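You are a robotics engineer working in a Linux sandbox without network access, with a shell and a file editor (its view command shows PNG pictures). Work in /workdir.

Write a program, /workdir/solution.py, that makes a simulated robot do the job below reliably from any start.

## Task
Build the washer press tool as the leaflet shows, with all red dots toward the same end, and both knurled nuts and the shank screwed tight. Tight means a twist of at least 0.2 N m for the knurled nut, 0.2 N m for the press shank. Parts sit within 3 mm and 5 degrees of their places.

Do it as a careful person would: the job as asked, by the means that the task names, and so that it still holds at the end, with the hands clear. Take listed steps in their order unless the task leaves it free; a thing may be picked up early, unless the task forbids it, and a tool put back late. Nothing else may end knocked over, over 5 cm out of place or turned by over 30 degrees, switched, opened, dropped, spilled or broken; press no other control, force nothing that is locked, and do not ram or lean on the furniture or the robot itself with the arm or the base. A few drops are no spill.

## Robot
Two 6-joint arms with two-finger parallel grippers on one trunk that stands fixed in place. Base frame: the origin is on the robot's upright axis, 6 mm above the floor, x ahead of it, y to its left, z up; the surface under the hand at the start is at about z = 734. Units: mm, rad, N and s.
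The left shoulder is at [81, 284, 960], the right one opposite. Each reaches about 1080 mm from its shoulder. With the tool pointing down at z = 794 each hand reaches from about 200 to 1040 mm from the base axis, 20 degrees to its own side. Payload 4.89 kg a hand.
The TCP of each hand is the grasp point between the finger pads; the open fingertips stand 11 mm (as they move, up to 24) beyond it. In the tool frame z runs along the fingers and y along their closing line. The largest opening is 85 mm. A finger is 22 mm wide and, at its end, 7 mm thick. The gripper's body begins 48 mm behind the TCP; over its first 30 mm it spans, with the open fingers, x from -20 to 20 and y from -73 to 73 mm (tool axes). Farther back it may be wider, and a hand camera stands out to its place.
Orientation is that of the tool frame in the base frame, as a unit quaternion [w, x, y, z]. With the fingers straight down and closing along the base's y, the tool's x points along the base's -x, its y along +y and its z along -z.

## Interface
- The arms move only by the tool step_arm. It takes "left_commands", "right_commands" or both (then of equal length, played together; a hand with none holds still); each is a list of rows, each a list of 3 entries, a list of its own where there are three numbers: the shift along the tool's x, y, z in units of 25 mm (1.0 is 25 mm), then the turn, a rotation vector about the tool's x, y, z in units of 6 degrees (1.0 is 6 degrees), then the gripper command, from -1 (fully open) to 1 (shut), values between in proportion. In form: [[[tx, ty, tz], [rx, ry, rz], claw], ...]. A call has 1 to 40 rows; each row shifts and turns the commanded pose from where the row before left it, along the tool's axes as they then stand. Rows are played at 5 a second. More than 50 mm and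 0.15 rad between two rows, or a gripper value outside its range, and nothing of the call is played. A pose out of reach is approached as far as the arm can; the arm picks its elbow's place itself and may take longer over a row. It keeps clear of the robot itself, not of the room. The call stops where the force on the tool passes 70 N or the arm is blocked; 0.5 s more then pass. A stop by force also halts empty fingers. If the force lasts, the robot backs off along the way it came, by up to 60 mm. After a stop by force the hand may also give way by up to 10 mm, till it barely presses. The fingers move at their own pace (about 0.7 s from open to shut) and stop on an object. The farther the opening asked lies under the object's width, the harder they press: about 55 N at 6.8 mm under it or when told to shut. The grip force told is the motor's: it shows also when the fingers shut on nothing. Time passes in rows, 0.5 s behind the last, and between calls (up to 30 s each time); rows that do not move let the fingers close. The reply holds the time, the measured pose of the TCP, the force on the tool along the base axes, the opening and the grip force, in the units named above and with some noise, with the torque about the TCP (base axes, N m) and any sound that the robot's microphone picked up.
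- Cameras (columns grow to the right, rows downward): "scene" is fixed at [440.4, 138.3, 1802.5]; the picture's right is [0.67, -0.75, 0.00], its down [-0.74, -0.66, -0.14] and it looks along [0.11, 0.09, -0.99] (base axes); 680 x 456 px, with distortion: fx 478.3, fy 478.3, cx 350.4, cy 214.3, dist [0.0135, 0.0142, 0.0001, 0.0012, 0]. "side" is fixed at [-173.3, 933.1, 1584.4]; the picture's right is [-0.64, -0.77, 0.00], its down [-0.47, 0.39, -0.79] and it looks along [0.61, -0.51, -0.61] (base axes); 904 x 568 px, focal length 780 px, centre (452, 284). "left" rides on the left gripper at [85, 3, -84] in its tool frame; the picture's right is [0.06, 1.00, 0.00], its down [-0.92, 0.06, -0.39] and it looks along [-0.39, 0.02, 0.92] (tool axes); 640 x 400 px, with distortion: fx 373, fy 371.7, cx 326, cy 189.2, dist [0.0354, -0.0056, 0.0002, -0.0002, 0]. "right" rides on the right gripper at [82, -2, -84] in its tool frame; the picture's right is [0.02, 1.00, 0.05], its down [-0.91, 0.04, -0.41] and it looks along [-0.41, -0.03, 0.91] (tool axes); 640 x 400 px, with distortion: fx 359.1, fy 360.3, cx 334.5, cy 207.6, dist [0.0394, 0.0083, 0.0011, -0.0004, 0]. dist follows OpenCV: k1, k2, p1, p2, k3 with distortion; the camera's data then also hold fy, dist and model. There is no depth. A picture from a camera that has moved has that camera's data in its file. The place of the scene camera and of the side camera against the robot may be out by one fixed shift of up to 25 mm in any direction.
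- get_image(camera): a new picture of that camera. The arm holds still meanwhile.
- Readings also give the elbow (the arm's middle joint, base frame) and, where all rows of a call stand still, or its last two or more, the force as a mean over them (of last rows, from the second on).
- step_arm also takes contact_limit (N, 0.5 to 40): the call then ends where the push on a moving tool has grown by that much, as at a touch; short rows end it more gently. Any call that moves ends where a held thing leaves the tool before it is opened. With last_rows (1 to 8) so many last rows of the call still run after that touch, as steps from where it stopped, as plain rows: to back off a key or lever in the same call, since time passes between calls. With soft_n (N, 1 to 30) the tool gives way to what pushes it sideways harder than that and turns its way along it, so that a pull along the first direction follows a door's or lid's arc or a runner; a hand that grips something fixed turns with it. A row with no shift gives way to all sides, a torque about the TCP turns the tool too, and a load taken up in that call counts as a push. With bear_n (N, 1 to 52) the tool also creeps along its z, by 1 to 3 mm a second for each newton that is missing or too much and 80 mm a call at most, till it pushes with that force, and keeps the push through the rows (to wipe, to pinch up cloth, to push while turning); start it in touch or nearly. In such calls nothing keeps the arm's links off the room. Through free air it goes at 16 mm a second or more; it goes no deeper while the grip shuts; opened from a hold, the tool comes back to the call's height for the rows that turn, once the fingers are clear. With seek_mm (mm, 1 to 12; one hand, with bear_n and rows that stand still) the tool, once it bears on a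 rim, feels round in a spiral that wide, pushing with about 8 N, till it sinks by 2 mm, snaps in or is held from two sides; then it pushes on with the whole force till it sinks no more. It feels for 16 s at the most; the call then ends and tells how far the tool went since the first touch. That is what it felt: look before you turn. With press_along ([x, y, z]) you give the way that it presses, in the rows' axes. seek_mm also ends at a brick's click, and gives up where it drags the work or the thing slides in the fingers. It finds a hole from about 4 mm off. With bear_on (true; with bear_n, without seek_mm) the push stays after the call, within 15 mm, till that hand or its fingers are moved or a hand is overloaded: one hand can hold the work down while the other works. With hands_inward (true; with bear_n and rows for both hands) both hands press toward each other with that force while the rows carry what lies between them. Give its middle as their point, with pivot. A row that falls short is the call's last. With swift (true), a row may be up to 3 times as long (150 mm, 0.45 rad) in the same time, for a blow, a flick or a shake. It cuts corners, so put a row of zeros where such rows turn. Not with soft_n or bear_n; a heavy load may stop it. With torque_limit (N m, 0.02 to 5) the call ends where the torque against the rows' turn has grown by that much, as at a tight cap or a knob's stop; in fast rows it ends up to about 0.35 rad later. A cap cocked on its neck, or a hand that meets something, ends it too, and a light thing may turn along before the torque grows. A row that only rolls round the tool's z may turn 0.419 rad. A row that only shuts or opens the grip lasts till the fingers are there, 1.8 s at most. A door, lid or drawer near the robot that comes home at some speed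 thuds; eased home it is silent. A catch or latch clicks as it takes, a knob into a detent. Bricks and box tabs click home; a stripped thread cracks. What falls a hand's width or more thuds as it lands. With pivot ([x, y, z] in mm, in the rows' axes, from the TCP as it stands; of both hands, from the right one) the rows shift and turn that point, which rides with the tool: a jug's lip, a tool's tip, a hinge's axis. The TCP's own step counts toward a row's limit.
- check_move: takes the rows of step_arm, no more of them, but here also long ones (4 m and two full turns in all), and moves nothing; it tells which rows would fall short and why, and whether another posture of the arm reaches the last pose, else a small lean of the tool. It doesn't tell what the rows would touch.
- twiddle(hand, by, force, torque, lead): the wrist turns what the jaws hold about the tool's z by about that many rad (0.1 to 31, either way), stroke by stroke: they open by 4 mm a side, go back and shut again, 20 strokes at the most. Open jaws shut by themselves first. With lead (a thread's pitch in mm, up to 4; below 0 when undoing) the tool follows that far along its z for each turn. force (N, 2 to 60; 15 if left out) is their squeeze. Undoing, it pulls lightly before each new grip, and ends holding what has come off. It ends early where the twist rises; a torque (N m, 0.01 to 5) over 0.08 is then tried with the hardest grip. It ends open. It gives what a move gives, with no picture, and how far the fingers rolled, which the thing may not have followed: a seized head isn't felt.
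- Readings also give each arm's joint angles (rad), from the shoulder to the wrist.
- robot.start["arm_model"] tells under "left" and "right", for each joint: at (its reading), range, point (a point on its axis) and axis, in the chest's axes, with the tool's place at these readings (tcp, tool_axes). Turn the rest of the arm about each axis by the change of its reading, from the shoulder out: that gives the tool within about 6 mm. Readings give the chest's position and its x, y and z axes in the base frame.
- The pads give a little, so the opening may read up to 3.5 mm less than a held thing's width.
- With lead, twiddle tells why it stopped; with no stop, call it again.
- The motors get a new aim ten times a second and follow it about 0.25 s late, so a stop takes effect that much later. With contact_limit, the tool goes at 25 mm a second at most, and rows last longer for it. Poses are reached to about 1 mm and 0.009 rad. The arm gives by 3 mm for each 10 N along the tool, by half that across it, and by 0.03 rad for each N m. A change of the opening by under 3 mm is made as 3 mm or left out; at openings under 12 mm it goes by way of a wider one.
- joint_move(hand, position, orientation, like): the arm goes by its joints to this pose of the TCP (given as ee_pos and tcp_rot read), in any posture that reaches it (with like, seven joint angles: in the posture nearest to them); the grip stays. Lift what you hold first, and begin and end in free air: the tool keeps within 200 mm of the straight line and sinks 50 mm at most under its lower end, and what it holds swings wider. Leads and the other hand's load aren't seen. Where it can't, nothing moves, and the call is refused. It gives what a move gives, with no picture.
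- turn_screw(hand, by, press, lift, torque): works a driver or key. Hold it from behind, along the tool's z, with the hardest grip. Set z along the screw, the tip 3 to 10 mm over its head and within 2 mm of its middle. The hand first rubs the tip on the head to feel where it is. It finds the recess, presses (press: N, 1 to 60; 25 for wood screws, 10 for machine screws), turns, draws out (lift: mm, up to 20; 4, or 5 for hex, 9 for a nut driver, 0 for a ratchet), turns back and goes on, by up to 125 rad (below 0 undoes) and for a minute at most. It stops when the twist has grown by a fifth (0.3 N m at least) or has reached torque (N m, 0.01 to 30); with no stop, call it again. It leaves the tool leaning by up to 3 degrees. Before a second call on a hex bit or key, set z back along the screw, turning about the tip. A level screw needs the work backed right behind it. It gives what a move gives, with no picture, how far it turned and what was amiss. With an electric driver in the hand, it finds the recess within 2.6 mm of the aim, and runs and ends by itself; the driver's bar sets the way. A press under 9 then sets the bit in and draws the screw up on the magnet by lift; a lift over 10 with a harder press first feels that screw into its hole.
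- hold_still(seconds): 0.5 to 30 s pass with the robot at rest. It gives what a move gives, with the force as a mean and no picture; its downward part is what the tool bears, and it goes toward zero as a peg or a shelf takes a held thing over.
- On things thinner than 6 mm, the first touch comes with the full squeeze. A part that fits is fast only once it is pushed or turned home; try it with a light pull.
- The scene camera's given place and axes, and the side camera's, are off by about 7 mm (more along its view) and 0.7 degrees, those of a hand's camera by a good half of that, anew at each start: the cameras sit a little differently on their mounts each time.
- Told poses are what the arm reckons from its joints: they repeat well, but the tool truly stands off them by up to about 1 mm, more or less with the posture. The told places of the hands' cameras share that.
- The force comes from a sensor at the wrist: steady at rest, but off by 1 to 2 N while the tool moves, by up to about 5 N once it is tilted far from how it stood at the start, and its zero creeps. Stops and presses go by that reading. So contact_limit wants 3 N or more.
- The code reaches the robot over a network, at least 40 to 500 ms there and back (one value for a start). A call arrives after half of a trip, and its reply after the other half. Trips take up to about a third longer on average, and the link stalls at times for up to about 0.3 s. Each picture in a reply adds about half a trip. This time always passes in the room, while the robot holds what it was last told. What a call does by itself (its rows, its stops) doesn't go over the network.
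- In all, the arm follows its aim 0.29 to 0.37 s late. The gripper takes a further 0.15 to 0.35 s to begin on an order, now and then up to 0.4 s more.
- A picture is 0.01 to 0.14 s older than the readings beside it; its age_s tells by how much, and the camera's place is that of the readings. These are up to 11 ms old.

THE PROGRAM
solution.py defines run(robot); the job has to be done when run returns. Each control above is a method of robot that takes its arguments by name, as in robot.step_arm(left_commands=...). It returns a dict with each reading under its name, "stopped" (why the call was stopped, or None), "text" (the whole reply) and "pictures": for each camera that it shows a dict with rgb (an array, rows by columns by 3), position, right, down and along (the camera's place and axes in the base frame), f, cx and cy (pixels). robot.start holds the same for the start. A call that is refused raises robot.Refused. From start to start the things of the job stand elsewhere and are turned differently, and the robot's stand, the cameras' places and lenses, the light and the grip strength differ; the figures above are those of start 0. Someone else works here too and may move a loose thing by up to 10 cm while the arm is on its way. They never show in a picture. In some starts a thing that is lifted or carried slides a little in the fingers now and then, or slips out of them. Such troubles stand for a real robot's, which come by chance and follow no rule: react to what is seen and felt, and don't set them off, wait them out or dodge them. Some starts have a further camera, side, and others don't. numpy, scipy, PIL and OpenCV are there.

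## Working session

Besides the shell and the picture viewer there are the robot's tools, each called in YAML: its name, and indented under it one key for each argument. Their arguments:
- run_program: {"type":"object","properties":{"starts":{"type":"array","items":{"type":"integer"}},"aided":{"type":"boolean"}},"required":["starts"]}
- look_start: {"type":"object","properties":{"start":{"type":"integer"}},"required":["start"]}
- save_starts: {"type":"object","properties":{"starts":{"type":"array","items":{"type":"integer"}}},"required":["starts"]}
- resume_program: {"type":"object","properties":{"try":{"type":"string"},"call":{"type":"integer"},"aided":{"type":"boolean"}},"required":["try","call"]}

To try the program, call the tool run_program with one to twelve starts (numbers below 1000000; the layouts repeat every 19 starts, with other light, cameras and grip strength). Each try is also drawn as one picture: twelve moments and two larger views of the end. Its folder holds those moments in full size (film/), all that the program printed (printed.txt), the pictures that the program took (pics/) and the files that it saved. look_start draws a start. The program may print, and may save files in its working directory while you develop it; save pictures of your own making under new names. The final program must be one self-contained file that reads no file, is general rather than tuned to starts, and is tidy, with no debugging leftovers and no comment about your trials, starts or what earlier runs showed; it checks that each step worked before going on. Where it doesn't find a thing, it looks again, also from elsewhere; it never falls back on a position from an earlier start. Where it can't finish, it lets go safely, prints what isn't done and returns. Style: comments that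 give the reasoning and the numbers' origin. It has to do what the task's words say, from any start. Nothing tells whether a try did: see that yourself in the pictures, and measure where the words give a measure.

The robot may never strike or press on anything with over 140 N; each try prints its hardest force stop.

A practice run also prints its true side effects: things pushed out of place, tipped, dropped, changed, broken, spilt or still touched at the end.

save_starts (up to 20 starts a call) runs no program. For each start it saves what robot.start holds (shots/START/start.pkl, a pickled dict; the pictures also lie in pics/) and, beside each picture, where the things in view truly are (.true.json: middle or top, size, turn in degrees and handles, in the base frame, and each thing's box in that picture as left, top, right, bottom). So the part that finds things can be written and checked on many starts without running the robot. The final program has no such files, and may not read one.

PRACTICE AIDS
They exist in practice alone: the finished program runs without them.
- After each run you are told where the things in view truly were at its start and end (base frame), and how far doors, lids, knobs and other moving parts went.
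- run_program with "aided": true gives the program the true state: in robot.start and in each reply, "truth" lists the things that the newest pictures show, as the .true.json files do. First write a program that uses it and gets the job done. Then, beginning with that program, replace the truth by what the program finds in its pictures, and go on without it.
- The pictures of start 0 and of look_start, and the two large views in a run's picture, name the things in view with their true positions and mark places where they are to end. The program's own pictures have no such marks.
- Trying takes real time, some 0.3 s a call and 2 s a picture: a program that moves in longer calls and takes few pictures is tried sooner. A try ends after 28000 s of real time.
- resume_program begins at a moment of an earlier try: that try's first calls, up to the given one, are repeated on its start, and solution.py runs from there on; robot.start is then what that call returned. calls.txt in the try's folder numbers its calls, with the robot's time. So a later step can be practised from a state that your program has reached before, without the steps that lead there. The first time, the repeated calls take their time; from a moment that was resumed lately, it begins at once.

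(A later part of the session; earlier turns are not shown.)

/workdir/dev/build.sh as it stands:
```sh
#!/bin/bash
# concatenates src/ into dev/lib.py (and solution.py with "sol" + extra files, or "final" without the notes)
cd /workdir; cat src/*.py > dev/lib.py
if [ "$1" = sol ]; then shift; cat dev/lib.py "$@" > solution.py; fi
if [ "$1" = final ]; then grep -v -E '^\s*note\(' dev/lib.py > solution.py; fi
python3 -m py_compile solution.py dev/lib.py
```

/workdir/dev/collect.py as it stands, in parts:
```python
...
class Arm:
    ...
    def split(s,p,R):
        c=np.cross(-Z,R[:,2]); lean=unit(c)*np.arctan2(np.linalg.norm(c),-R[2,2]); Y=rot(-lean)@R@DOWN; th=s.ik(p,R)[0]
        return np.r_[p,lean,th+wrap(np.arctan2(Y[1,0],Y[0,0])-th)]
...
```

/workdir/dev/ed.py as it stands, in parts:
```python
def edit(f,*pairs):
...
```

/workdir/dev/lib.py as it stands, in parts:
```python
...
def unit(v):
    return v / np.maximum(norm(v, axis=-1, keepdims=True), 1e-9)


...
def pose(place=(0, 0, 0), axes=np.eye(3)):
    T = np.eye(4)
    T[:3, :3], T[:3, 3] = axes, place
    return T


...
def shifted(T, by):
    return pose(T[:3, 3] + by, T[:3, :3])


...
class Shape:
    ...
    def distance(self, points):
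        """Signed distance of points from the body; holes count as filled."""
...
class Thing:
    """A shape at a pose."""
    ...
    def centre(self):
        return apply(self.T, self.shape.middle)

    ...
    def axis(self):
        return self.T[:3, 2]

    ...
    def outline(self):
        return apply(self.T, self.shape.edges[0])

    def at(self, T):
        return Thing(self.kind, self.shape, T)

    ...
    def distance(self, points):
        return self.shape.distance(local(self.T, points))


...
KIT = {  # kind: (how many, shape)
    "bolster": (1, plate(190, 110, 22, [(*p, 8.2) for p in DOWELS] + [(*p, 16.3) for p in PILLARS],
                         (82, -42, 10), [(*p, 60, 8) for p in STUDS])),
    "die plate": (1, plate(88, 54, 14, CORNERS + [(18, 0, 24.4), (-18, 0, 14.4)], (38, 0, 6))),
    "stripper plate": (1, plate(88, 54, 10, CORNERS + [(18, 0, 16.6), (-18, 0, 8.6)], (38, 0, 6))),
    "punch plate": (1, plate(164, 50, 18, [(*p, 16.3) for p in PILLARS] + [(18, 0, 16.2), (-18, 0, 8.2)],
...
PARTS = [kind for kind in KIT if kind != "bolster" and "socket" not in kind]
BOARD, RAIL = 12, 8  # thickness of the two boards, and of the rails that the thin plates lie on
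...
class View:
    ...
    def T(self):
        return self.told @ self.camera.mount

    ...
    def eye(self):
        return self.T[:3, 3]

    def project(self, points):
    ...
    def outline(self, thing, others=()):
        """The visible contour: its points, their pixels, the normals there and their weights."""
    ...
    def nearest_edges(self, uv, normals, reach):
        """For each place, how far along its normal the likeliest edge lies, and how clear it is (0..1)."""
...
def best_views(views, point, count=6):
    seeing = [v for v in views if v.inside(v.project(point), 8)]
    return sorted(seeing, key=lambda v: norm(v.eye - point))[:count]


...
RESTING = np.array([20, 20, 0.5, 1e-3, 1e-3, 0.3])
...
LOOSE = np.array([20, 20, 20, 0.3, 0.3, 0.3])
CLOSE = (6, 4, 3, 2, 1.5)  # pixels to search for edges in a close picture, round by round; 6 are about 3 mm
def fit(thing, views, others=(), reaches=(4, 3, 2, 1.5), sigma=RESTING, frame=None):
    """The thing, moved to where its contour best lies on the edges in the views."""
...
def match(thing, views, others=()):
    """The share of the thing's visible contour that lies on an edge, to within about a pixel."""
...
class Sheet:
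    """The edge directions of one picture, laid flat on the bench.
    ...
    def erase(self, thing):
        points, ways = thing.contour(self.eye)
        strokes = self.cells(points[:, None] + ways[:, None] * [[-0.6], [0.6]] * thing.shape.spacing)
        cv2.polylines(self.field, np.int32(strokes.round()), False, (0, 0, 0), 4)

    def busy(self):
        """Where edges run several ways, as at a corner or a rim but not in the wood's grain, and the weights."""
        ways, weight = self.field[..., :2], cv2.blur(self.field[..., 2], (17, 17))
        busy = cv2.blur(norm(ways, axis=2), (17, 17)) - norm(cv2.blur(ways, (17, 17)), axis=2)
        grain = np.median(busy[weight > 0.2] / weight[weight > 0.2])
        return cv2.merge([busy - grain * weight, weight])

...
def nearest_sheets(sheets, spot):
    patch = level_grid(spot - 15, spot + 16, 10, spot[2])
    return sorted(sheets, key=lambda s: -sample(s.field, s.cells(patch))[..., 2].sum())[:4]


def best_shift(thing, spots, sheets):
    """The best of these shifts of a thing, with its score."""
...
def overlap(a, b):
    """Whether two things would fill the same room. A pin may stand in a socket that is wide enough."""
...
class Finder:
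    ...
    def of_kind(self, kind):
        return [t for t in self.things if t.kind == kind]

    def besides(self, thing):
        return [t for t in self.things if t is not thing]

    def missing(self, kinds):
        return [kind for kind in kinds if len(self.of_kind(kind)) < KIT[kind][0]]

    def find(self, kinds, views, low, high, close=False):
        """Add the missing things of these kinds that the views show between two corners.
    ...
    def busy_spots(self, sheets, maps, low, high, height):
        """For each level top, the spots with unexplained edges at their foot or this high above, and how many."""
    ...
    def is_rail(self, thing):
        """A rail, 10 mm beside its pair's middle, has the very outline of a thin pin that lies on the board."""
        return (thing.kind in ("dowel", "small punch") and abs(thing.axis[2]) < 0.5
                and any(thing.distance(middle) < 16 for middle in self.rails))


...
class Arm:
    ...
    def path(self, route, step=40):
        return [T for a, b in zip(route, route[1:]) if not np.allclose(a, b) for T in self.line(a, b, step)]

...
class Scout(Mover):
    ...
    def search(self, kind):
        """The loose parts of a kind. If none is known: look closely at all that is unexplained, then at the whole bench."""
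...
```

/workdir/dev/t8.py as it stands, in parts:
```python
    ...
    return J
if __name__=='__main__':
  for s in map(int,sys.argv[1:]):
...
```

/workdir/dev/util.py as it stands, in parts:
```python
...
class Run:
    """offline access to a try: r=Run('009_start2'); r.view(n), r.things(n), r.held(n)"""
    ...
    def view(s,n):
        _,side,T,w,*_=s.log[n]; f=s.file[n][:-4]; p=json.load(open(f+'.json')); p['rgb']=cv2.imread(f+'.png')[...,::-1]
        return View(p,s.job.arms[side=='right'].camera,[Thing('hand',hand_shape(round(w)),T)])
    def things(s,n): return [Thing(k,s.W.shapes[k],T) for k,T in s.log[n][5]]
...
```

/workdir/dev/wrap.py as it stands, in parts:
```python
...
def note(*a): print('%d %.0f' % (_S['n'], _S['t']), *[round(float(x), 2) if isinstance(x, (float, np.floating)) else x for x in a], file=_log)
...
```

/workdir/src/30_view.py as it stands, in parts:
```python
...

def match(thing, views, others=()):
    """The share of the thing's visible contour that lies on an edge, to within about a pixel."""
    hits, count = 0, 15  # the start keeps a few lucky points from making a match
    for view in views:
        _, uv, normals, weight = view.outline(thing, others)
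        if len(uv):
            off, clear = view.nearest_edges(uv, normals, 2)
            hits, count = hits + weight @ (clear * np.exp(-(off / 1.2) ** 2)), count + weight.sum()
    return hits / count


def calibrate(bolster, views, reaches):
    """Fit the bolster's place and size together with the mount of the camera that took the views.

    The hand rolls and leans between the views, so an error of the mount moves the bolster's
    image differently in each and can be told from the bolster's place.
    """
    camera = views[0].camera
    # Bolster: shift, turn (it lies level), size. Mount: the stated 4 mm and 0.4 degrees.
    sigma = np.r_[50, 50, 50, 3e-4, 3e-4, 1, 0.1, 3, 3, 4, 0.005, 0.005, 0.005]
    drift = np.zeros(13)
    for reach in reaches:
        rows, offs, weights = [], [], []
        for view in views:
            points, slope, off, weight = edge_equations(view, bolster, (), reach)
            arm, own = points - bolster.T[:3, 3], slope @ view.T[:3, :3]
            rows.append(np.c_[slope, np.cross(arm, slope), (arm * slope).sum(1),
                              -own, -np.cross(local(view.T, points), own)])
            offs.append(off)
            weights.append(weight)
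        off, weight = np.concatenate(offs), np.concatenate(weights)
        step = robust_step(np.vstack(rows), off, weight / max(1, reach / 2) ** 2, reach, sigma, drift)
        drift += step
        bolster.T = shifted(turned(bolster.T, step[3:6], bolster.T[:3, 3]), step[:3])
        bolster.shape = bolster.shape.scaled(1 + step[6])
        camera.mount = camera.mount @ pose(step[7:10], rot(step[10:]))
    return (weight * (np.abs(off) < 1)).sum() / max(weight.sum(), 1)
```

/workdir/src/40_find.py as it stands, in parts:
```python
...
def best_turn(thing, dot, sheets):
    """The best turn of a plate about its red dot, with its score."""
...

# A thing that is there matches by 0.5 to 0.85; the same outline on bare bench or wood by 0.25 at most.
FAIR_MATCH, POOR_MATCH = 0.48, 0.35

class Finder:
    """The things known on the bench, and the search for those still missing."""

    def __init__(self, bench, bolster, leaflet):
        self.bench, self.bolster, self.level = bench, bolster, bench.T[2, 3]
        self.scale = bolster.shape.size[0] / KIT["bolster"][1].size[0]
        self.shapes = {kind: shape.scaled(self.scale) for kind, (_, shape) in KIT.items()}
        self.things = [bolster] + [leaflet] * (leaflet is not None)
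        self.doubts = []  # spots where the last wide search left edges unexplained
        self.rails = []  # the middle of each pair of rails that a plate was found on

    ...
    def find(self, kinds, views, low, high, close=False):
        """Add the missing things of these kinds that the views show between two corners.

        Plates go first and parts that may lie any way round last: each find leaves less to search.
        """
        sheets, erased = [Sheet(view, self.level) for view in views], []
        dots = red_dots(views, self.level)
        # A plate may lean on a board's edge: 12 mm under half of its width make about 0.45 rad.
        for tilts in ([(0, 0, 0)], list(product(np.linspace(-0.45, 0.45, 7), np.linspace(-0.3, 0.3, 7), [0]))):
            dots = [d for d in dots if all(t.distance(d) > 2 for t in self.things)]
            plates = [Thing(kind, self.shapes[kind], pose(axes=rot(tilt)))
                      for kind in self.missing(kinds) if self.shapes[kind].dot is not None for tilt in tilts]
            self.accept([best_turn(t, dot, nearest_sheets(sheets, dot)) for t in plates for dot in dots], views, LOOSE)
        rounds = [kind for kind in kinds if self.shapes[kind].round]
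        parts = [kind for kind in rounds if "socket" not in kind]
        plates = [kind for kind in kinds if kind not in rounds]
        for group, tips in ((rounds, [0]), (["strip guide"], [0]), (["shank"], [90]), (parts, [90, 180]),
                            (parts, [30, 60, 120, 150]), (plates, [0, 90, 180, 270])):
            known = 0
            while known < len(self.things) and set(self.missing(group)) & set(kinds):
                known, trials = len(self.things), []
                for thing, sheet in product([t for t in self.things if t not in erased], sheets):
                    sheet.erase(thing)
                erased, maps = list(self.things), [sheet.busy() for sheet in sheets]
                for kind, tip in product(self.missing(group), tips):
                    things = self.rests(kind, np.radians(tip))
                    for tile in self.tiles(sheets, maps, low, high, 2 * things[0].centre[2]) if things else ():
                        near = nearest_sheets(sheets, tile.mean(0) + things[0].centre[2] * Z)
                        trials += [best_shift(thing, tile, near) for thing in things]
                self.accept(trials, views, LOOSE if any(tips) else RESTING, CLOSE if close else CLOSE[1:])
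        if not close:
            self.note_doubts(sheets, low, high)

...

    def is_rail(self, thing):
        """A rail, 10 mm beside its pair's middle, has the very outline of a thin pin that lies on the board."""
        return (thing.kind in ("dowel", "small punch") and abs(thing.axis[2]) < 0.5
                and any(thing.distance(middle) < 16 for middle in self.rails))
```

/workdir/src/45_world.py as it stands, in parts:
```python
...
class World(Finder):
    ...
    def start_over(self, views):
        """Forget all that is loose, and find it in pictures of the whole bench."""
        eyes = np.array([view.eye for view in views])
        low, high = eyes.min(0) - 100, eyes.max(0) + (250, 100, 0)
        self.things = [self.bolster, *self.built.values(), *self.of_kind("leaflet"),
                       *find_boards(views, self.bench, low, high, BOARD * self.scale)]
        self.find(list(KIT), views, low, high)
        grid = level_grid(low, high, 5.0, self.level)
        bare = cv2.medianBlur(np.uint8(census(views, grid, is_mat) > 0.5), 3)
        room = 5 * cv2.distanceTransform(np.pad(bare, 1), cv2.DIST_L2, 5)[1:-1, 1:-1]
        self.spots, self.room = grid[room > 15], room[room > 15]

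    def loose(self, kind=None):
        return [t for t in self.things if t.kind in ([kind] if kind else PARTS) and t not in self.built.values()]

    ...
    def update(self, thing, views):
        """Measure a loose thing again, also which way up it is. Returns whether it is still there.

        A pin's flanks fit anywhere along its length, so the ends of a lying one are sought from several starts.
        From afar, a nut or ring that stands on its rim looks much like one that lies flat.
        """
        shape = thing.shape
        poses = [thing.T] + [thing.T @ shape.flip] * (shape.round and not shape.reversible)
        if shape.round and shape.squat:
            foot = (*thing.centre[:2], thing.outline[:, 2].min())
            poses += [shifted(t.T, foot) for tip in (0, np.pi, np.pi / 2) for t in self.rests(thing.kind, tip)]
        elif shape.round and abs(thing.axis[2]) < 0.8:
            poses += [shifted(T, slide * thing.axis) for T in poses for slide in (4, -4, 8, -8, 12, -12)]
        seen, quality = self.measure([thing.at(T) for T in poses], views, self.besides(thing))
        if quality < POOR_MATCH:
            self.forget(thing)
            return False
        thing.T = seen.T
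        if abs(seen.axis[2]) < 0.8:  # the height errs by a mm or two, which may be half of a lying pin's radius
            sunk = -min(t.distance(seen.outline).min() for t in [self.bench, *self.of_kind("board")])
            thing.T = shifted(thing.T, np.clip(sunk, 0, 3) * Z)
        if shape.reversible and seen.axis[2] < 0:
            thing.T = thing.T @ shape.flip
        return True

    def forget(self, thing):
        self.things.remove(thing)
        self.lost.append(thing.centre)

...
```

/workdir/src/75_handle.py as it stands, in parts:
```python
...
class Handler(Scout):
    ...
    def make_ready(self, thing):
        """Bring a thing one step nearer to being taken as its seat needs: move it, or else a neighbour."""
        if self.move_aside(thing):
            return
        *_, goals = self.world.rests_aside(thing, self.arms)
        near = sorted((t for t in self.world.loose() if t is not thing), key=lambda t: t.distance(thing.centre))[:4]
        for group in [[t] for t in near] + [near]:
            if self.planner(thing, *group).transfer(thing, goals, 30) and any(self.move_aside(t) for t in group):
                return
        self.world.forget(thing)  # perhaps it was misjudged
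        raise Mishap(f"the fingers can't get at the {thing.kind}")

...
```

View /workdir/dev/a.jpg

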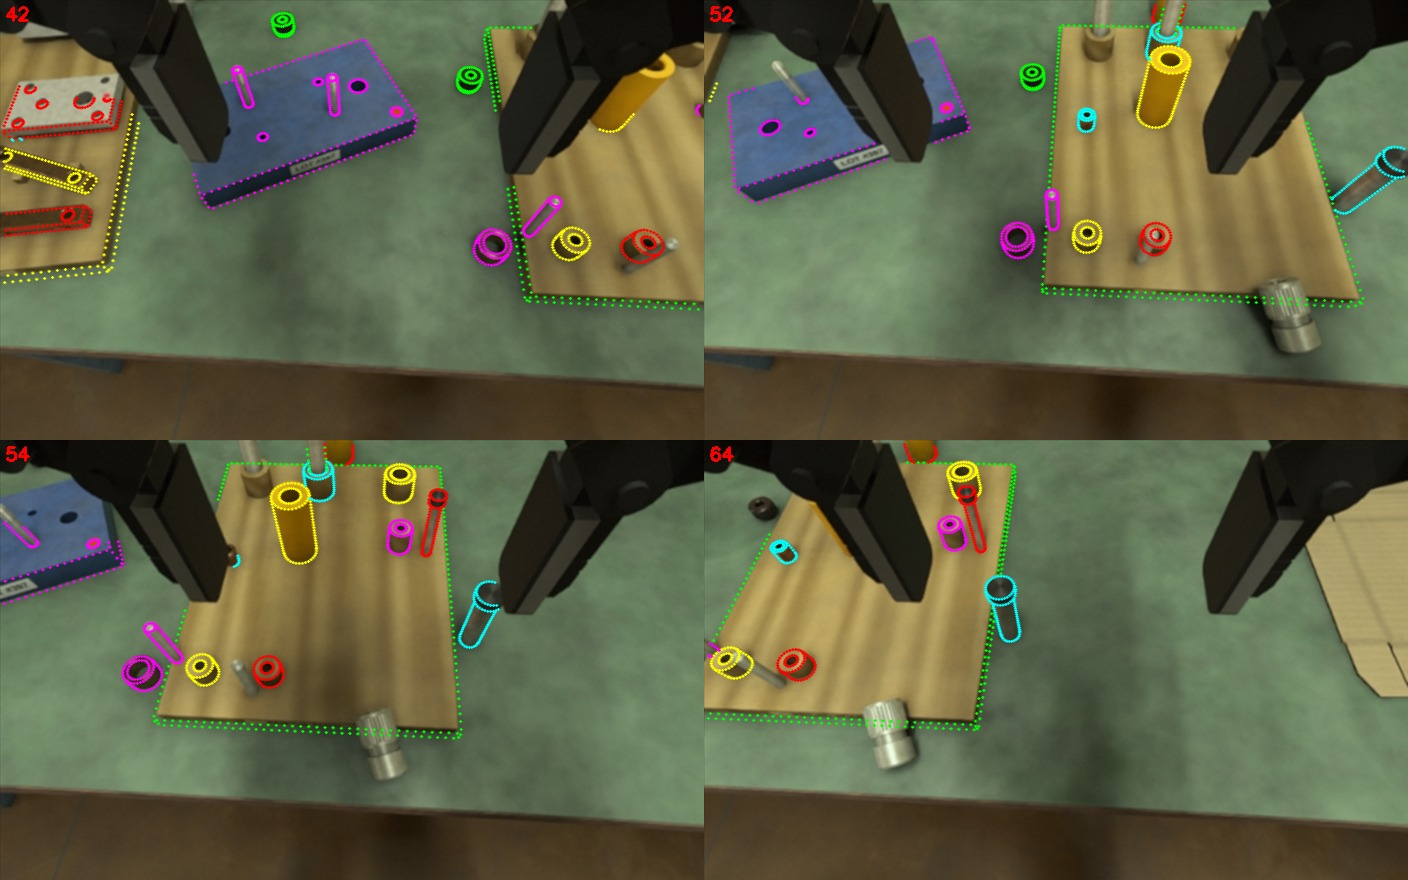

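```bash
cd /workdir && cat >> dev/util.py <<'E'
    def survey(s):
        n=int([l for l in open(s.d+'/log.txt') if 'saved s' in l][0].split()[0])
        return [s.view(k) for k in [k for k in sorted(s.log) if k<=n][-24:]]
E
cat > dev/q.py <<'E'
from util import *
r=Run('018_start44','s'); W=r.W; V=r.survey()
W.things=W.things[:-2]
sheets=[Sheet(v,W.level) for v in V]
for t,s in product(W.things,sheets): s.erase(t)
maps=[s.busy() for s in sheets]
for kind,p in (('dowel',(498,-332)),('pillar',(725,-354)),('pillar socket',(725,-354))):
    t=Thing(kind,W.shapes[kind],pose((*p,752))); b=best_views(V,t.centre); t=fit(t,b,W.things,CLOSE[1:]); 
    print(kind,t.centre,match(t,b,W.things),[round(match(t,[v],W.things),2) for v in b])
    sp,bu=map(np.concatenate,zip(*W.busy_spots(sheets,maps,t.centre-10,t.centre+10,t.shape.size[2])))
    print(len(sp),bu.round(2), norm((sp-t.centre)[:,:2],axis=1).min(initial=99))
    print(best_shift(t.at(np.eye(4)),t.T[None,:3,3],nearest_sheets(sheets,t.centre))[0])
for t in W.things[4:]: print(t.kind,round(match(t,best_views(V,t.centre),W.things),2),end='; ')
for d in sorted(glob.glob('/workdir/runs/01[358]_start*')):
    r=Run(os.path.basename(d),'s'); W=r.W; V=r.survey()
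    g=[np.median(np.abs(np.diff(v.colour,axis=1)[100:300,200:440]),axis=(0,1)) for v in (V[0],V[-1])]
    print('\n',d[-11:],(1000*np.array(g)).round().ravel(),' '.join('%s%s%.2f'%(t.kind[:2]+t.kind[-2:],'' if t.axis[2]>.9 else '_',match(t,best_views(V,t.centre),W.things)) for t in W.things if t.kind in('dowel','pillar','small punch','large punch','shank')),W.missing(KIT),end='')
E
cd dev && OMP_NUM_THREADS=1 timeout 500 python3 q.py
```

```text
dowel [ 497.7  -332.19  775.54] 0.4565500692900422 [np.float64(0.44), np.float64(0.31), np.float64(0.5), np.float64(0.23)]
17 [0.12 0.16 0.14 0.11 0.14 0.14 0.11 0.13 0.15 0.13 0.13 0.14 0.15 0.14 0.14 0.13 0.13] 1.4142135623730951
0.5652503694876919
pillar [ 725.13 -353.52  808.73] 0.4257912402187791 [np.float64(0.36), np.float64(0.37), np.float64(0.27), np.float64(0.43), np.float64(0.09), np.float64(0.2)]
25 [0.22 0.24 0.23 0.2  0.17 0.27 0.32 0.32 0.28 0.24 0.24 0.32 0.33 0.31 0.26 0.22 0.26 0.27 0.3  0.25 0.23 0.23 0.23 0.23 0.22] 1.4142135623730951
0.5246407464906392
pillar socket [ 725.57 -353.52  765.12] 0.4747313281412961 [np.float64(0.38), np.float64(0.45), np.float64(0.29), np.float64(0.45), np.float64(0.47), np.float64(0.42)]
25 [0.22 0.24 0.22 0.19 0.17 0.28 0.32 0.32 0.28 0.24 0.32 0.38 0.34 0.3  0.26 0.28 0.34 0.32 0.29 0.25 0.23 0.23 0.23 0.23 0.22] 1.4142135623730951
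0.4696014480324151
stripper plate 0.86; die plate 0.79; backing plate 0.79; punch plate 0.76; spring 0.7; spring 0.71; large ring 0.68; small ring 0.65; nut 0.65; large socket 0.65; small punch 0.64; small socket 0.64; large punch 0.59; nut 0.58; dowel socket 0.57; dowel socket 0.55; dowel 0.51; pillar socket 0.61; pillar 0.55; strip guide 0.73; strip guide 0.72; 
 /013_start0 [9. 4. 5. 6. 4. 4.] lach0.67 smch0.65 doel0.61 doel0.61 piar0.60 piar0.55 shnk_0.72 []
 /013_start1 [5. 3. 3. 6. 3. 3.] smch0.63 lach0.62 doel0.59 piar0.58 piar0.60 doel0.56 shnk_0.70 []
 013_start11 [ 6.  3.  3. 12.  8.  9.] smch0.65 lach0.65 piar0.56 piar0.57 doel0.50 doel0.50 shnk_0.62 []
 013_start12 [6. 3. 3. 9. 5. 6.] lach0.61 piar0.58 piar0.58 smch0.55 doel0.54 doel0.53 shnk_0.64 []
 013_start17 [6. 3. 3. 6. 4. 4.] smch0.64 lach0.65 piar0.55 doel0.52 doel0.50 piar0.52 shnk_0.63 []
 /013_start3 [ 6.  3.  4. 10.  6.  7.] lach0.53 piar0.55 piar0.50 smch0.49 doel0.48 doel0.50 shnk_0.59 ['nut']
 /013_start4 [9. 5. 5. 6. 3. 3.] doel0.66 smch0.69 lach0.66 piar0.64 doel0.62 piar0.64 shnk_0.71 []
 /013_start5 [7. 3. 3. 5. 3. 3.] doel0.63 doel0.61 piar0.55 lach0.57 smch0.54 piar0.54 shnk_0.64 []
 /013_start6 [10.  7.  6.  6.  4.  4.] lach0.73 smch0.70 doel0.70 doel0.64 piar0.67 piar0.65 shnk_0.65 []
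 /013_start8 [8. 4. 4. 5. 3. 3.] lach0.63 piar0.58 smch0.59 piar0.57 doel0.54 doel0.52 shnk_0.62 []
 015_start21 [6. 2. 2. 6. 3. 3.] lach0.67 smch0.65 piar0.61 doel0.55 doel0.54 piar0.53 shnk_0.62 []
 015_start22 [10.  6.  6.  4.  2.  2.] lach0.71 doel0.69 smch0.68 doel0.66 piar0.65 piar0.63 shnk_0.71 []
 015_start26 [8. 5. 5. 9. 5. 6.] lach0.67 smch0.65 doel0.63 doel0.59 piar0.59 piar0.60 shnk_0.65 []
 015_start27 [7. 2. 3. 6. 4. 4.] smch0.74 lach0.69 doel0.68 doel0.65 piar0.63 piar0.62 shnk_0.65 []
 015_start28 [9. 5. 5. 7. 4. 4.] lach0.69 smch0.64 piar0.66 doel0.62 piar0.62 doel0.55 shnk_0.65 []
 015_start29 [6. 3. 3. 6. 4. 4.] lach0.70 smch0.68 doel0.67 doel0.66 piar0.66 piar0.66 shnk_0.70 []
 015_start32 [6. 3. 3. 8. 5. 5.] lach0.67 smch0.65 piar0.63 piar0.63 doel0.62 doel0.57 shnk_0.63 []
 015_start33 [ 9.  5.  5. 12.  7.  7.] lach0.70 smch0.68 doel0.67 piar0.62 doel0.61 piar0.58 shnk_0.68 []
 015_start34 [7. 4. 5. 7. 4. 4.] doel0.70 smch0.69 lach0.69 doel0.68 piar0.68 piar0.67 shnk_0.69 []
 015_start35 [ 8.  5.  5. 11.  6.  6.] lach0.71 smch0.70 piar0.66 piar0.62 doel0.59 doel0.58 shnk_0.64 []
 015_start36 [9. 5. 5. 4. 2. 2.] lach0.70 smch0.68 doel0.62 doel0.62 piar0.61 piar0.61 shnk_0.69 []
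 015_start37 [8. 5. 5. 4. 2. 2.] lach0.72 smch0.68 piar0.64 doel0.63 piar0.63 doel0.61 shnk_0.62 []
 018_start38 [8. 3. 3. 8. 5. 5.] lach0.65 smch0.64 doel0.59 doel0.61 piar0.56 piar0.57 shnk_0.57 []
 018_start39 [6. 4. 4. 5. 3. 3.] lach0.67 smch0.62 doel0.56 doel0.56 piar0.55 piar0.50 shnk_0.70 ['pillar socket']
 018_start42 [9. 5. 4. 8. 4. 4.] lach0.73 smch0.72 piar0.66 doel0.63 piar0.63 doel0.59 shnk_0.70 []
 018_start43 [11.  6.  6.  8.  4.  4.] smch0.69 lach0.67 piar0.63 doel0.63 doel0.60 piar0.62 shnk_0.65 []
 018_start44 [5. 2. 3. 7. 4. 5.] smch0.64 lach0.59 doel0.51 piar0.55 piar_0.67 doel_0.49 ['shank', 'pillar socket']
 018_start45 [5. 3. 3. 4. 2. 2.] smch0.69 lach0.67 doel0.64 doel0.63 piar0.61 piar0.60 shnk_0.71 []
 018_start46 [12.  7.  7.  7.  4.  4.] smch0.69 lach0.65 doel0.62 piar0.61 piar0.60 doel0.57 shnk_0.71 []
 018_start49 [9. 5. 6. 8. 5. 6.] lach0.60 smch0.58 piar0.60 piar0.56 doel0.48 doel0.53 shnk_0.66 []
 018_start50 [8. 5. 5. 5. 3. 3.] lach0.61 smch0.57 doel0.56 piar0.56 piar0.56 doel0.55 shnk_0.61 []
 018_start51 [11.  7.  7.  5.  3.  3.] lach0.65 piar0.58 smch0.58 doel0.55 piar0.51 doel0.56 shnk_0.51 []
 018_start53 [6. 4. 4. 5. 3. 4.] smch0.64 lach0.63 piar0.63 doel0.58 doel0.56 piar0.59 shnk_0.63 []
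 018_start55 [6. 3. 3. 5. 3. 3.] lach0.73 smch0.70 doel0.68 doel0.67 piar0.65 piar0.62 shnk_0.72 []
```

```bash
cd /workdir && cat > dev/t11.py <<'E'
# false-positive levels: ask for one more of each round part
from util import *
import lib,sys
def parts(t,views,others):
    out=np.zeros((2,2))
    for v in views:
        p,uv,n,w=v.outline(t,others)
        if not len(uv): continue
        off,clear=v.nearest_edges(uv,n,2); h=w*clear*np.exp(-(off/1.2)**2)
        d=unit(v.project(p+t.axis)-uv); c=((d*n).sum(1))**2
        out+=[[h@c,w@c],[h@(1-c),w@(1-c)]]
    return out[:,0]/(out[:,1]+3)
def feat(W,t,V):
    b=best_views(V,t.centre); o=W.besides(t)
    return '%s z%.1f m%.2f ends%.2f slide%.2f sunk%.1f'%(t.kind,t.axis[2],match(t,b,o),parts(t,b,o)[0],max(match(t.at(shifted(t.T,s*t.shape.size[2]*t.axis)),b,o) for s in(-.5,.5)),-min(s.distance(t.outline).min() for s in [W.bench,*W.of_kind('board')]))
if __name__=='__main__':
  for name in sys.argv[1:]:
    r=Run(name,'s'); W=r.W; V=r.survey(); W.__dict__.setdefault('rails',[])
    if name.endswith('44'):
        W.things=W.things[:-2]+[Thing(k,W.shapes[k],pose((*p,752))) for k,p in (('dowel',(497.7,-332.2)),('pillar',(725.1,-353.5)),('pillar socket',(725.5,-353.5)))]
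    print(name,'TRUE',' | '.join(feat(W,t,V) for t in W.of_kind('shank')+W.of_kind('dowel')[-1:]+W.of_kind('pillar')[-1:]))
    W.missing=lambda kinds:[k for k in kinds if W.shapes[k].round and 'socket' not in k]
    def accept(trials,views,sigma,reaches=CLOSE[1:]):
        fitted=[]
        for score,thing in sorted(trials,key=lambda t:-t[0]):
            same=[t for t in fitted if t.kind==thing.kind]
            twins=[t for t in same if norm(t.centre-thing.centre)<6 and t.axis@thing.axis>0.7]
            if score>0.15 and len(same)<12 and len(twins)<2: fitted.append(fit(thing,best_views(views,thing.centre),W.things,reaches,sigma))
        fitted=[t for t in fitted if not any(overlap(t,k) for k in W.things if k.kind in KIT) and not W.is_rail(t)]
        fitted.sort(key=lambda t:-match(t,best_views(views,t.centre),W.things))
        if fitted: print('   ',' | '.join(feat(W,t,views) for t in fitted[:2 if sigma is RESTING else 4]),flush=True)
        if fitted and sigma is LOOSE and len({t.kind for t in fitted})>1: raise StopIteration
    W.accept=accept
    try: W.find(PARTS,V,np.array([300,-800,0]),np.array([1200,800,0]))
    except StopIteration: pass
E
cd dev && export OMP_NUM_THREADS=1 && (timeout 560 python3 t11.py 018_start44 018_start49 013_start3 018_start42 > o1.txt & timeout 560 python3 t11.py 018_start55 015_start34 018_start39 018_start51 > o2.txt; wait); cat o1.txt o2.txt
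```

```text
018_start44 TRUE dowel z1.0 m0.46 ends0.53 slide0.29 sunk0.0 | pillar z1.0 m0.53 ends0.58 slide0.22 sunk0.0
    dowel z1.0 m0.33 ends0.24 slide0.23 sunk-0.0 | small punch z1.0 m0.32 ends0.22 slide0.20 sunk0.0
    shank z-0.0 m0.30 ends0.35 slide0.23 sunk-19.9 | shank z0.1 m0.28 ends0.25 slide0.28 sunk-0.4 | shank z0.0 m0.28 ends0.27 slide0.24 sunk5.5 | shank z-0.0 m0.25 ends0.33 slide0.27 sunk-21.7
    pillar z-0.0 m0.67 ends0.26 slide0.65 sunk7.5 | pillar z0.1 m0.49 ends0.35 slide0.41 sunk-0.3 | large ring z-0.1 m0.48 ends0.56 slide0.14 sunk1.7 | large ring z0.1 m0.47 ends0.55 slide0.14 sunk1.7
018_start49 TRUE shank z-0.0 m0.66 ends0.74 slide0.37 sunk0.3 | dowel z1.0 m0.53 ends0.66 slide0.33 sunk-0.1 | pillar z1.0 m0.56 ends0.46 slide0.33 sunk0.5
    dowel z1.0 m0.30 ends0.27 slide0.31 sunk-0.1 | dowel z1.0 m0.29 ends0.35 slide0.21 sunk-15.4
    shank z0.1 m0.36 ends0.46 slide0.44 sunk6.2 | shank z-0.2 m0.33 ends0.45 slide0.48 sunk6.1 | shank z0.1 m0.32 ends0.41 slide0.32 sunk5.8 | shank z-0.1 m0.31 ends0.42 slide0.28 sunk6.2
    large ring z0.1 m0.52 ends0.58 slide0.16 sunk5.0 | small punch z0.6 m0.50 ends0.67 slide0.12 sunk-2.0 | small ring z-0.1 m0.48 ends0.55 slide0.13 sunk8.7 | large ring z0.2 m0.45 ends0.53 slide0.11 sunk-1.6
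013_start3 TRUE shank z-0.0 m0.59 ends0.56 slide0.33 sunk-0.7 | dowel z1.0 m0.50 ends0.58 slide0.28 sunk-0.1 | pillar z1.0 m0.50 ends0.40 slide0.27 sunk0.2
    nut z1.0 m0.46 ends0.45 slide0.34 sunk3.4 | large ring z1.0 m0.44 ends0.43 slide0.32 sunk0.0
    shank z-0.0 m0.27 ends0.32 slide0.22 sunk5.6 | shank z0.1 m0.27 ends0.31 slide0.21 sunk5.5 | shank z-0.2 m0.26 ends0.27 slide0.22 sunk6.7 | shank z0.0 m0.25 ends0.34 slide0.20 sunk-0.2
    small ring z-0.3 m0.51 ends0.57 slide0.18 sunk0.2 | small ring z-0.1 m0.50 ends0.56 slide0.40 sunk-0.3 | small ring z0.1 m0.48 ends0.46 slide0.44 sunk0.5 | small ring z-0.3 m0.47 ends0.52 slide0.21 sunk1.5
018_start42 TRUE shank z-0.0 m0.70 ends0.73 slide0.41 sunk0.0 | dowel z1.0 m0.59 ends0.60 slide0.39 sunk-0.0 | pillar z1.0 m0.63 ends0.60 slide0.30 sunk0.4
    dowel z1.0 m0.37 ends0.41 slide0.31 sunk-0.3 | dowel z1.0 m0.28 ends0.29 slide0.22 sunk-17.7
    shank z0.1 m0.54 ends0.71 slide0.28 sunk-7.3 | shank z-0.1 m0.35 ends0.43 slide0.28 sunk1.7 | shank z0.0 m0.31 ends0.40 slide0.21 sunk0.7 | shank z0.0 m0.28 ends0.38 slide0.18 sunk1.8
    shank z0.1 m0.54 ends0.71 slide0.28 sunk-7.3 | small punch z0.4 m0.51 ends0.64 slide0.12 sunk-4.0 | large ring z0.2 m0.48 ends0.58 slide0.07 sunk-0.4 | large ring z-0.2 m0.47 ends0.58 slide0.07 sunk-1.3
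018_start55 TRUE shank z-0.0 m0.72 ends0.73 slide0.44 sunk0.2 | dowel z1.0 m0.67 ends0.73 slide0.33 sunk0.1 | pillar z1.0 m0.62 ends0.59 slide0.30 sunk0.5
    small punch z1.0 m0.31 ends0.26 slide0.21 sunk-0.1 | dowel z1.0 m0.30 ends0.17 slide0.26 sunk0.1
    shank z0.1 m0.28 ends0.36 slide0.08 sunk2.1
    pillar z-0.0 m0.63 ends0.38 slide0.57 sunk5.5 | dowel z0.0 m0.63 ends0.21 slide0.60 sunk4.0 | dowel z0.0 m0.59 ends0.33 slide0.34 sunk2.2 | dowel z-0.0 m0.58 ends0.25 slide0.26 sunk2.3
015_start34 TRUE shank z-0.0 m0.69 ends0.71 slide0.41 sunk0.3 | dowel z1.0 m0.68 ends0.75 slide0.39 sunk0.3 | pillar z1.0 m0.67 ends0.60 slide0.37 sunk0.5
    large ring z1.0 m0.34 ends0.41 slide0.27 sunk0.0 | small punch z1.0 m0.29 ends0.19 slide0.26 sunk-0.0
    shank z-0.0 m0.16 ends0.21 slide0.15 sunk5.6 | shank z0.0 m0.16 ends0.20 slide0.14 sunk5.2
    pillar z0.2 m0.45 ends0.51 slide0.38 sunk-5.2 | pillar z0.2 m0.44 ends0.51 slide0.38 sunk-2.5 | small ring z-0.1 m0.42 ends0.46 slide0.12 sunk8.8 | small ring z0.1 m0.42 ends0.46 slide0.12 sunk8.8
018_start39 TRUE shank z-0.0 m0.70 ends0.69 slide0.40 sunk0.8 | dowel z1.0 m0.56 ends0.55 slide0.36 sunk0.1 | pillar z1.0 m0.50 ends0.43 slide0.31 sunk0.5
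    small punch z1.0 m0.43 ends0.44 slide0.20 sunk0.2 | dowel z1.0 m0.32 ends0.32 slide0.35 sunk-0.1
    shank z0.0 m0.21 ends0.12 slide0.21 sunk-0.5
    large ring z0.1 m0.48 ends0.57 slide0.06 sunk5.4 | large ring z-0.1 m0.47 ends0.56 slide0.06 sunk2.3 | large ring z0.1 m0.46 ends0.55 slide0.06 sunk0.5 | large ring z-0.1 m0.46 ends0.55 slide0.06 sunk0.1
018_start51 TRUE shank z-0.0 m0.51 ends0.54 slide0.30 sunk0.5 | dowel z1.0 m0.56 ends0.64 slide0.34 sunk-0.1 | pillar z1.0 m0.51 ends0.51 slide0.31 sunk0.2
    small ring z1.0 m0.31 ends0.32 slide0.23 sunk0.1 | dowel z1.0 m0.31 ends0.32 slide0.22 sunk0.1
    shank z0.0 m0.22 ends0.14 slide0.22 sunk3.4 | shank z0.0 m0.22 ends0.14 slide0.22 sunk3.5 | shank z0.0 m0.22 ends0.22 slide0.19 sunk-20.3 | shank z0.2 m0.19 ends0.12 slide0.18 sunk3.5
    large ring z0.1 m0.46 ends0.55 slide0.08 sunk-1.7 | large ring z-0.1 m0.46 ends0.55 slide0.08 sunk-2.0 | large ring z-0.1 m0.45 ends0.54 slide0.08 sunk-1.4 | large ring z0.1 m0.45 ends0.54 slide0.07 sunk-1.5
```

```bash
cd /workdir && cat > dev/q.py <<'E'
from t11 import *
import re
# all non-upright round things found after the survey, judged in the views that found them, and at 'take'
for d in sorted(glob.glob('/workdir/runs/01[358]_start*')):
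    r=None
    for l in open(d+'/log.txt'):
        m=re.match(r'(\d+) \d+ (found|take) (nut|small ring|large ring|dowel|pillar|spring|small punch|large punch) .*?\[(.*?)\]',l)
        if not m or int(m[1])<95: continue
        r=r or Run(os.path.basename(d)); W=r.W; ns=sorted(r.log); n=int(m[1])
        if n not in ns or n==ns[-1]: continue
        i=ns.index(n); W.things=r.things(ns[i+1])+[t for t in W.things if t.kind not in KIT]; c=np.array(m[4].split(),float)
        t=min(W.of_kind(m[3]),key=lambda t:norm(t.centre-c),default=None)
        if t is None or norm(t.centre-c)>2 or abs(t.axis[2])>.9: continue
        print(d[-11:],n,m[2],c.round(),feat(W,t,[r.view(k) for k in ns[i-(1 if m[2]=='take' else 5):i+1]]))
E
cd dev && OMP_NUM_THREADS=1 timeout 500 python3 q.py | head -70
```

```text
013_start17 154 found [892. -66. 772.] dowel z-0.0 m0.50 ends0.37 slide0.28 sunk-22.6
013_start17 191 take [892. -67. 772.] dowel z-0.0 m0.49 ends0.23 slide0.37 sunk-23.1
013_start17 224 found [865. 180. 761.] dowel z-0.0 m0.59 ends0.27 slide0.63 sunk0.4
013_start17 260 found [705.  71. 748.] dowel z-0.0 m0.56 ends0.56 slide0.28 sunk1.2
/013_start6 713 found [563. -83. 745.] small punch z0.0 m0.53 ends0.59 slide0.26 sunk-0.1
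/013_start6 719 take [563. -82. 744.] small punch z0.1 m0.44 ends0.63 slide0.14 sunk2.7
/013_start8 308 found [746. 234. 788.] small ring z0.2 m0.51 ends0.62 slide0.23 sunk-21.7
015_start27 166 found [806. -82. 749.] dowel z-0.0 m0.61 ends0.67 slide0.39 sunk1.0
015_start27 219 found [806. -82. 749.] dowel z0.0 m0.60 ends0.66 slide0.38 sunk0.9
015_start27 235 found [806. -82. 750.] dowel z-0.0 m0.60 ends0.66 slide0.39 sunk0.9
015_start27 251 found [806. -82. 749.] dowel z-0.0 m0.61 ends0.65 slide0.38 sunk1.1
015_start27 255 take [807. -82. 749.] dowel z0.0 m0.58 ends0.69 slide0.33 sunk0.6
015_start27 287 found [732.  49. 752.] dowel z-0.0 m0.51 ends0.59 slide0.25 sunk-1.0
015_start27 339 found [732.  48. 752.] dowel z-0.0 m0.51 ends0.59 slide0.25 sunk-0.6
015_start27 343 take [732.  49. 749.] dowel z0.0 m0.52 ends0.68 slide0.24 sunk1.2
015_start27 1248 found [875.  77. 854.] small punch z0.1 m0.57 ends0.51 slide0.22 sunk-102.5
015_start27 1272 found [875.  77. 854.] small punch z0.1 m0.61 ends0.56 slide0.26 sunk-102.0
015_start27 1276 take [875.  78. 852.] small punch z0.1 m0.55 ends0.63 slide0.25 sunk-97.4
015_start27 1297 found [852.  71. 856.] small punch z0.0 m0.50 ends0.55 slide0.23 sunk-103.5
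015_start27 1301 take [852.  70. 856.] small punch z-0.0 m0.43 ends0.54 slide0.19 sunk-102.8
015_start27 1320 take [704.  -2. 753.] small punch z0.1 m0.50 ends0.51 slide0.23 sunk-0.9
015_start27 1330 take [703.  -2. 753.] small punch z0.1 m0.53 ends0.54 slide0.23 sunk-0.1
015_start27 1343 take [704.  -0. 749.] small punch z0.1 m0.53 ends0.70 slide0.18 sunk4.7
015_start29 226 found [ 778. -224.  756.] large ring z-0.0 m0.73 ends0.74 slide0.29 sunk-0.4
015_start29 230 take [ 778. -224.  756.] large ring z0.0 m0.67 ends0.71 slide0.27 sunk-0.4
015_start32 580 found [617. 424. 753.] nut z-0.4 m0.50 ends0.60 slide0.07 sunk1.5
015_start32 596 found [767. 375. 759.] nut z-0.4 m0.50 ends0.60 slide0.22 sunk-0.8
015_start32 600 take [768. 383. 761.] nut z0.5 m0.47 ends0.56 slide0.19 sunk-3.7
```

```bash
cd /workdir && cat > dev/e.py <<'E'
from ed import edit
edit('src/30_view.py',
('def match(','def calibrate'),
'''def match(thing, views, others=(), ends=False):
    """The share of the thing's visible contour, or only of its ends, that lies on an edge to within about a pixel."""
    hits, count = 0, 3 if ends else 15  # the start keeps a few lucky points from making a match
    for view in views:
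        points, uv, normals, weight = view.outline(thing, others)
        if len(uv):
            if ends:
                weight *= (unit(view.project(points + thing.axis) - uv) * normals).sum(1) ** 2
            off, clear = view.nearest_edges(uv, normals, 2)
            hits, count = hits + weight @ (clear * np.exp(-(off / 1.2) ** 2)), count + weight.sum()
    return hits / count


''')
edit('src/40_find.py',
('# A thing that is there matches','class Finder'),
'''def evidence(thing, views, others):
    """By how much a thing matches better than the best chance outline on the bench, which gets about 0.33.

    A round part that is tipped has more ways to match by chance, and its flanks fit any straight edge.
    """
    quality = match(thing, views, others)
    if thing.shape.round and thing.axis[2] < 0.999:
        return min(quality, match(thing, views, others, ends=True)) - 0.42
    return quality - 0.33


# A thing that is there matches by 0.5 to 0.85, but steel on wood by as little as 0.43 in a blurred picture.
POOR_MATCH = 0.35
SURE, LIKELY = 0.15, 0.06  # evidence


''',
'''        self.rails = []''','''        self.ghosts = []  # likely things that turned out not to be there
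        self.rails = []''',
'''each find leaves less to search.
''','''each find leaves less to search.
        What is only likely waits till the end, in case something better turns up.
''',
'''        sheets, erased = [Sheet(view, self.level) for view in views], []''',
'''        sheets, erased, likely = [Sheet(view, self.level) for view in views], [], []''',
'''            self.accept([best_turn(t, dot, nearest_sheets(sheets, dot)) for t in plates for dot in dots], views, LOOSE)''',
'''            trials = [best_turn(t, dot, nearest_sheets(sheets, dot)) for t in plates for dot in dots]
            self.accept(self.refined(trials, views, LOOSE, close), views, SURE)''',
'(["shank"], [90])','(["shank"], [70, 90, 110])',
('                self.accept(trials, views, LOOSE if','        if not close'),
'''                likely += self.accept(self.refined(trials, views, LOOSE if any(tips) else RESTING, close), views, SURE)
        self.accept([t for t in likely if t.shape.round and not any(alike(t, g) for g in self.ghosts)], views, LIKELY)
''',
('    def accept(','    def is_rail'),
'''    def refined(self, trials, views, sigma, close):
        """The best of these scored trials, fitted to the pictures."""
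        fitted = []
        for score, thing in sorted(trials, key=lambda t: -t[0]):
            same = [t for t in fitted if t.kind == thing.kind]
            if score > 0.15 and len(same) < 12 and sum(alike(t, thing) for t in same) < 2:
                fitted.append(fit(thing, best_views(views, thing.centre), self.things, CLOSE[not close:], sigma))
        return [t for t in fitted if not self.is_rail(t)]

    def accept(self, things, views, least):
        """Take those with this much evidence, best first: a look-alike matches less well. Returns the likely rest."""
        while True:
            things = [t for t in things if self.missing([t.kind])
                      and not any(overlap(t, known) for known in self.things if known.kind in KIT)]
            rated = [(evidence(t, best_views(views, t.centre), self.things), t) for t in things]
            things = [t for rating, t in rated if rating > 0]
            rating, best = max(rated, key=lambda r: r[0], default=(0, None))
            if rating < least:
                return things
            note("found", best.kind, best.centre, best.axis, rating) if len(views) < 20 or rating < .2 else 0
            self.things.append(best)
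            if not best.shape.round and abs(best.T[2, 3] - self.level - self.scale * (BOARD + RAIL)) < 2:
                self.rails.append(best.T[:3, 3])

''',
'''def evidence(''','''def alike(a, b):
    return a.kind == b.kind and norm(a.centre - b.centre) < 6 and a.axis @ b.axis > 0.7


def evidence(''')
edit('src/45_world.py',
'''        if quality < POOR_MATCH:
            self.forget(thing)
''','''        if quality < POOR_MATCH or evidence(seen, views, self.besides(thing)) < -0.05:
            self.forget(thing, ghost=True)
''',
'''    def forget(self, thing):
        self.things.remove(thing)
''','''    def forget(self, thing, ghost=False):
        self.things.remove(thing)
        self.ghosts += [thing, thing.at(thing.T @ thing.shape.flip)] * ghost
''',
'''        self.find(list(KIT), views, low, high)''','''        self.ghosts.clear()
        self.find(list(KIT), views, low, high)''')
edit('src/75_handle.py','self.world.forget(thing)  # perhaps','self.world.forget(thing, ghost=True)  # perhaps')
E
cd dev && python3 e.py && ./build.sh && cat > t12.py <<'E'
# re-run the survey's search on logged runs and compare with what the run had
from util import *
import sys,lib
def nt(*a):
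    if a[0]=='found': print('   ',a[1],a[2].round(),round(a[3][2],2),round(a[4],2))
lib.note=nt
for name in sys.argv[1:]:
    r=Run(name,'s'); W=r.W; V=r.survey(); W.rails=[]; W.ghosts=[]; old=W.loose(); t0=time.time()
    W.start_over(V)
    d=lambda A,B:[(a.kind,a.centre.round().tolist()) for a in A if not any(a.kind==b.kind and norm(a.centre-b.centre)<4 for b in B)]
    print(name,'%.0fs'%(time.time()-t0),'missing',W.missing(KIT),'new',d(W.loose(),old),'gone',d(old,W.loose()),flush=True)
E
export OMP_NUM_THREADS=1 && (timeout 570 python3 t12.py 018_start44 018_start49  018_start42 013_start6 > o1.txt & timeout 570 python3 t12.py 013_start3 018_start55 018_start39 018_start51 018_start38 > o2.txt; wait); cat o1.txt o2.txt
```

```text
    dowel [ 540. -273.  776.] 1.0 0.18
    pillar socket [ 711. -416.  765.] 1.0 0.17
    pillar socket [ 726. -354.  765.] 1.0 0.14
    dowel [ 498. -332.  776.] 1.0 0.13
018_start44 203s missing ['shank'] new [('pillar', [725.0, -354.0, 809.0]), ('dowel', [498.0, -332.0, 776.0])] gone [('pillar', [653.0, 275.0, 741.0]), ('dowel', [741.0, 144.0, 750.0])]
    pillar socket [ 704. -357.  775.] 1.0 0.18
    dowel socket [ 491. -352.  769.] 1.0 0.18
    pillar socket [ 706. -421.  775.] 1.0 0.17
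    dowel [ 465. -396.  785.] 1.0 0.15
    dowel [ 479. -363.  786.] 1.0 0.2
018_start49 54s missing [] new [] gone []
018_start42 55s missing [] new [] gone []
    shank [ 436. -419.  758.] -0.33 0.2
013_start6 64s missing [] new [] gone []
    pillar [ 756. -185.  798.] 1.0 0.18
    small punch [ 759. -313.  775.] 1.0 0.16
    dowel [ 587. -205.  767.] 1.0 0.16
    dowel socket [ 586. -220.  751.] 1.0 0.18
    dowel [ 575. -261.  767.] 1.0 0.15
    nut [ 863. -342.  739.] 1.0 0.14
    shank [ 665. -453.  746.] -0.02 0.14
013_start3 109s missing [] new [('nut', [863.0, -342.0, 739.0])] gone []
018_start55 51s missing [] new [] gone []
    pillar [ 906. -249.  813.] 1.0 0.17
018_start39 54s missing ['pillar socket'] new [] gone []
    pillar [ 855. -164.  799.] 1.0 0.18
    shank [ 560. -108.  748.] -0.04 0.09
018_start51 96s missing [] new [] gone []
    pillar socket [795.  28. 759.] 1.0 0.17
    shank [ 628. -220.  747.] -0.03 0.12
018_start38 106s missing [] new [] gone []
```

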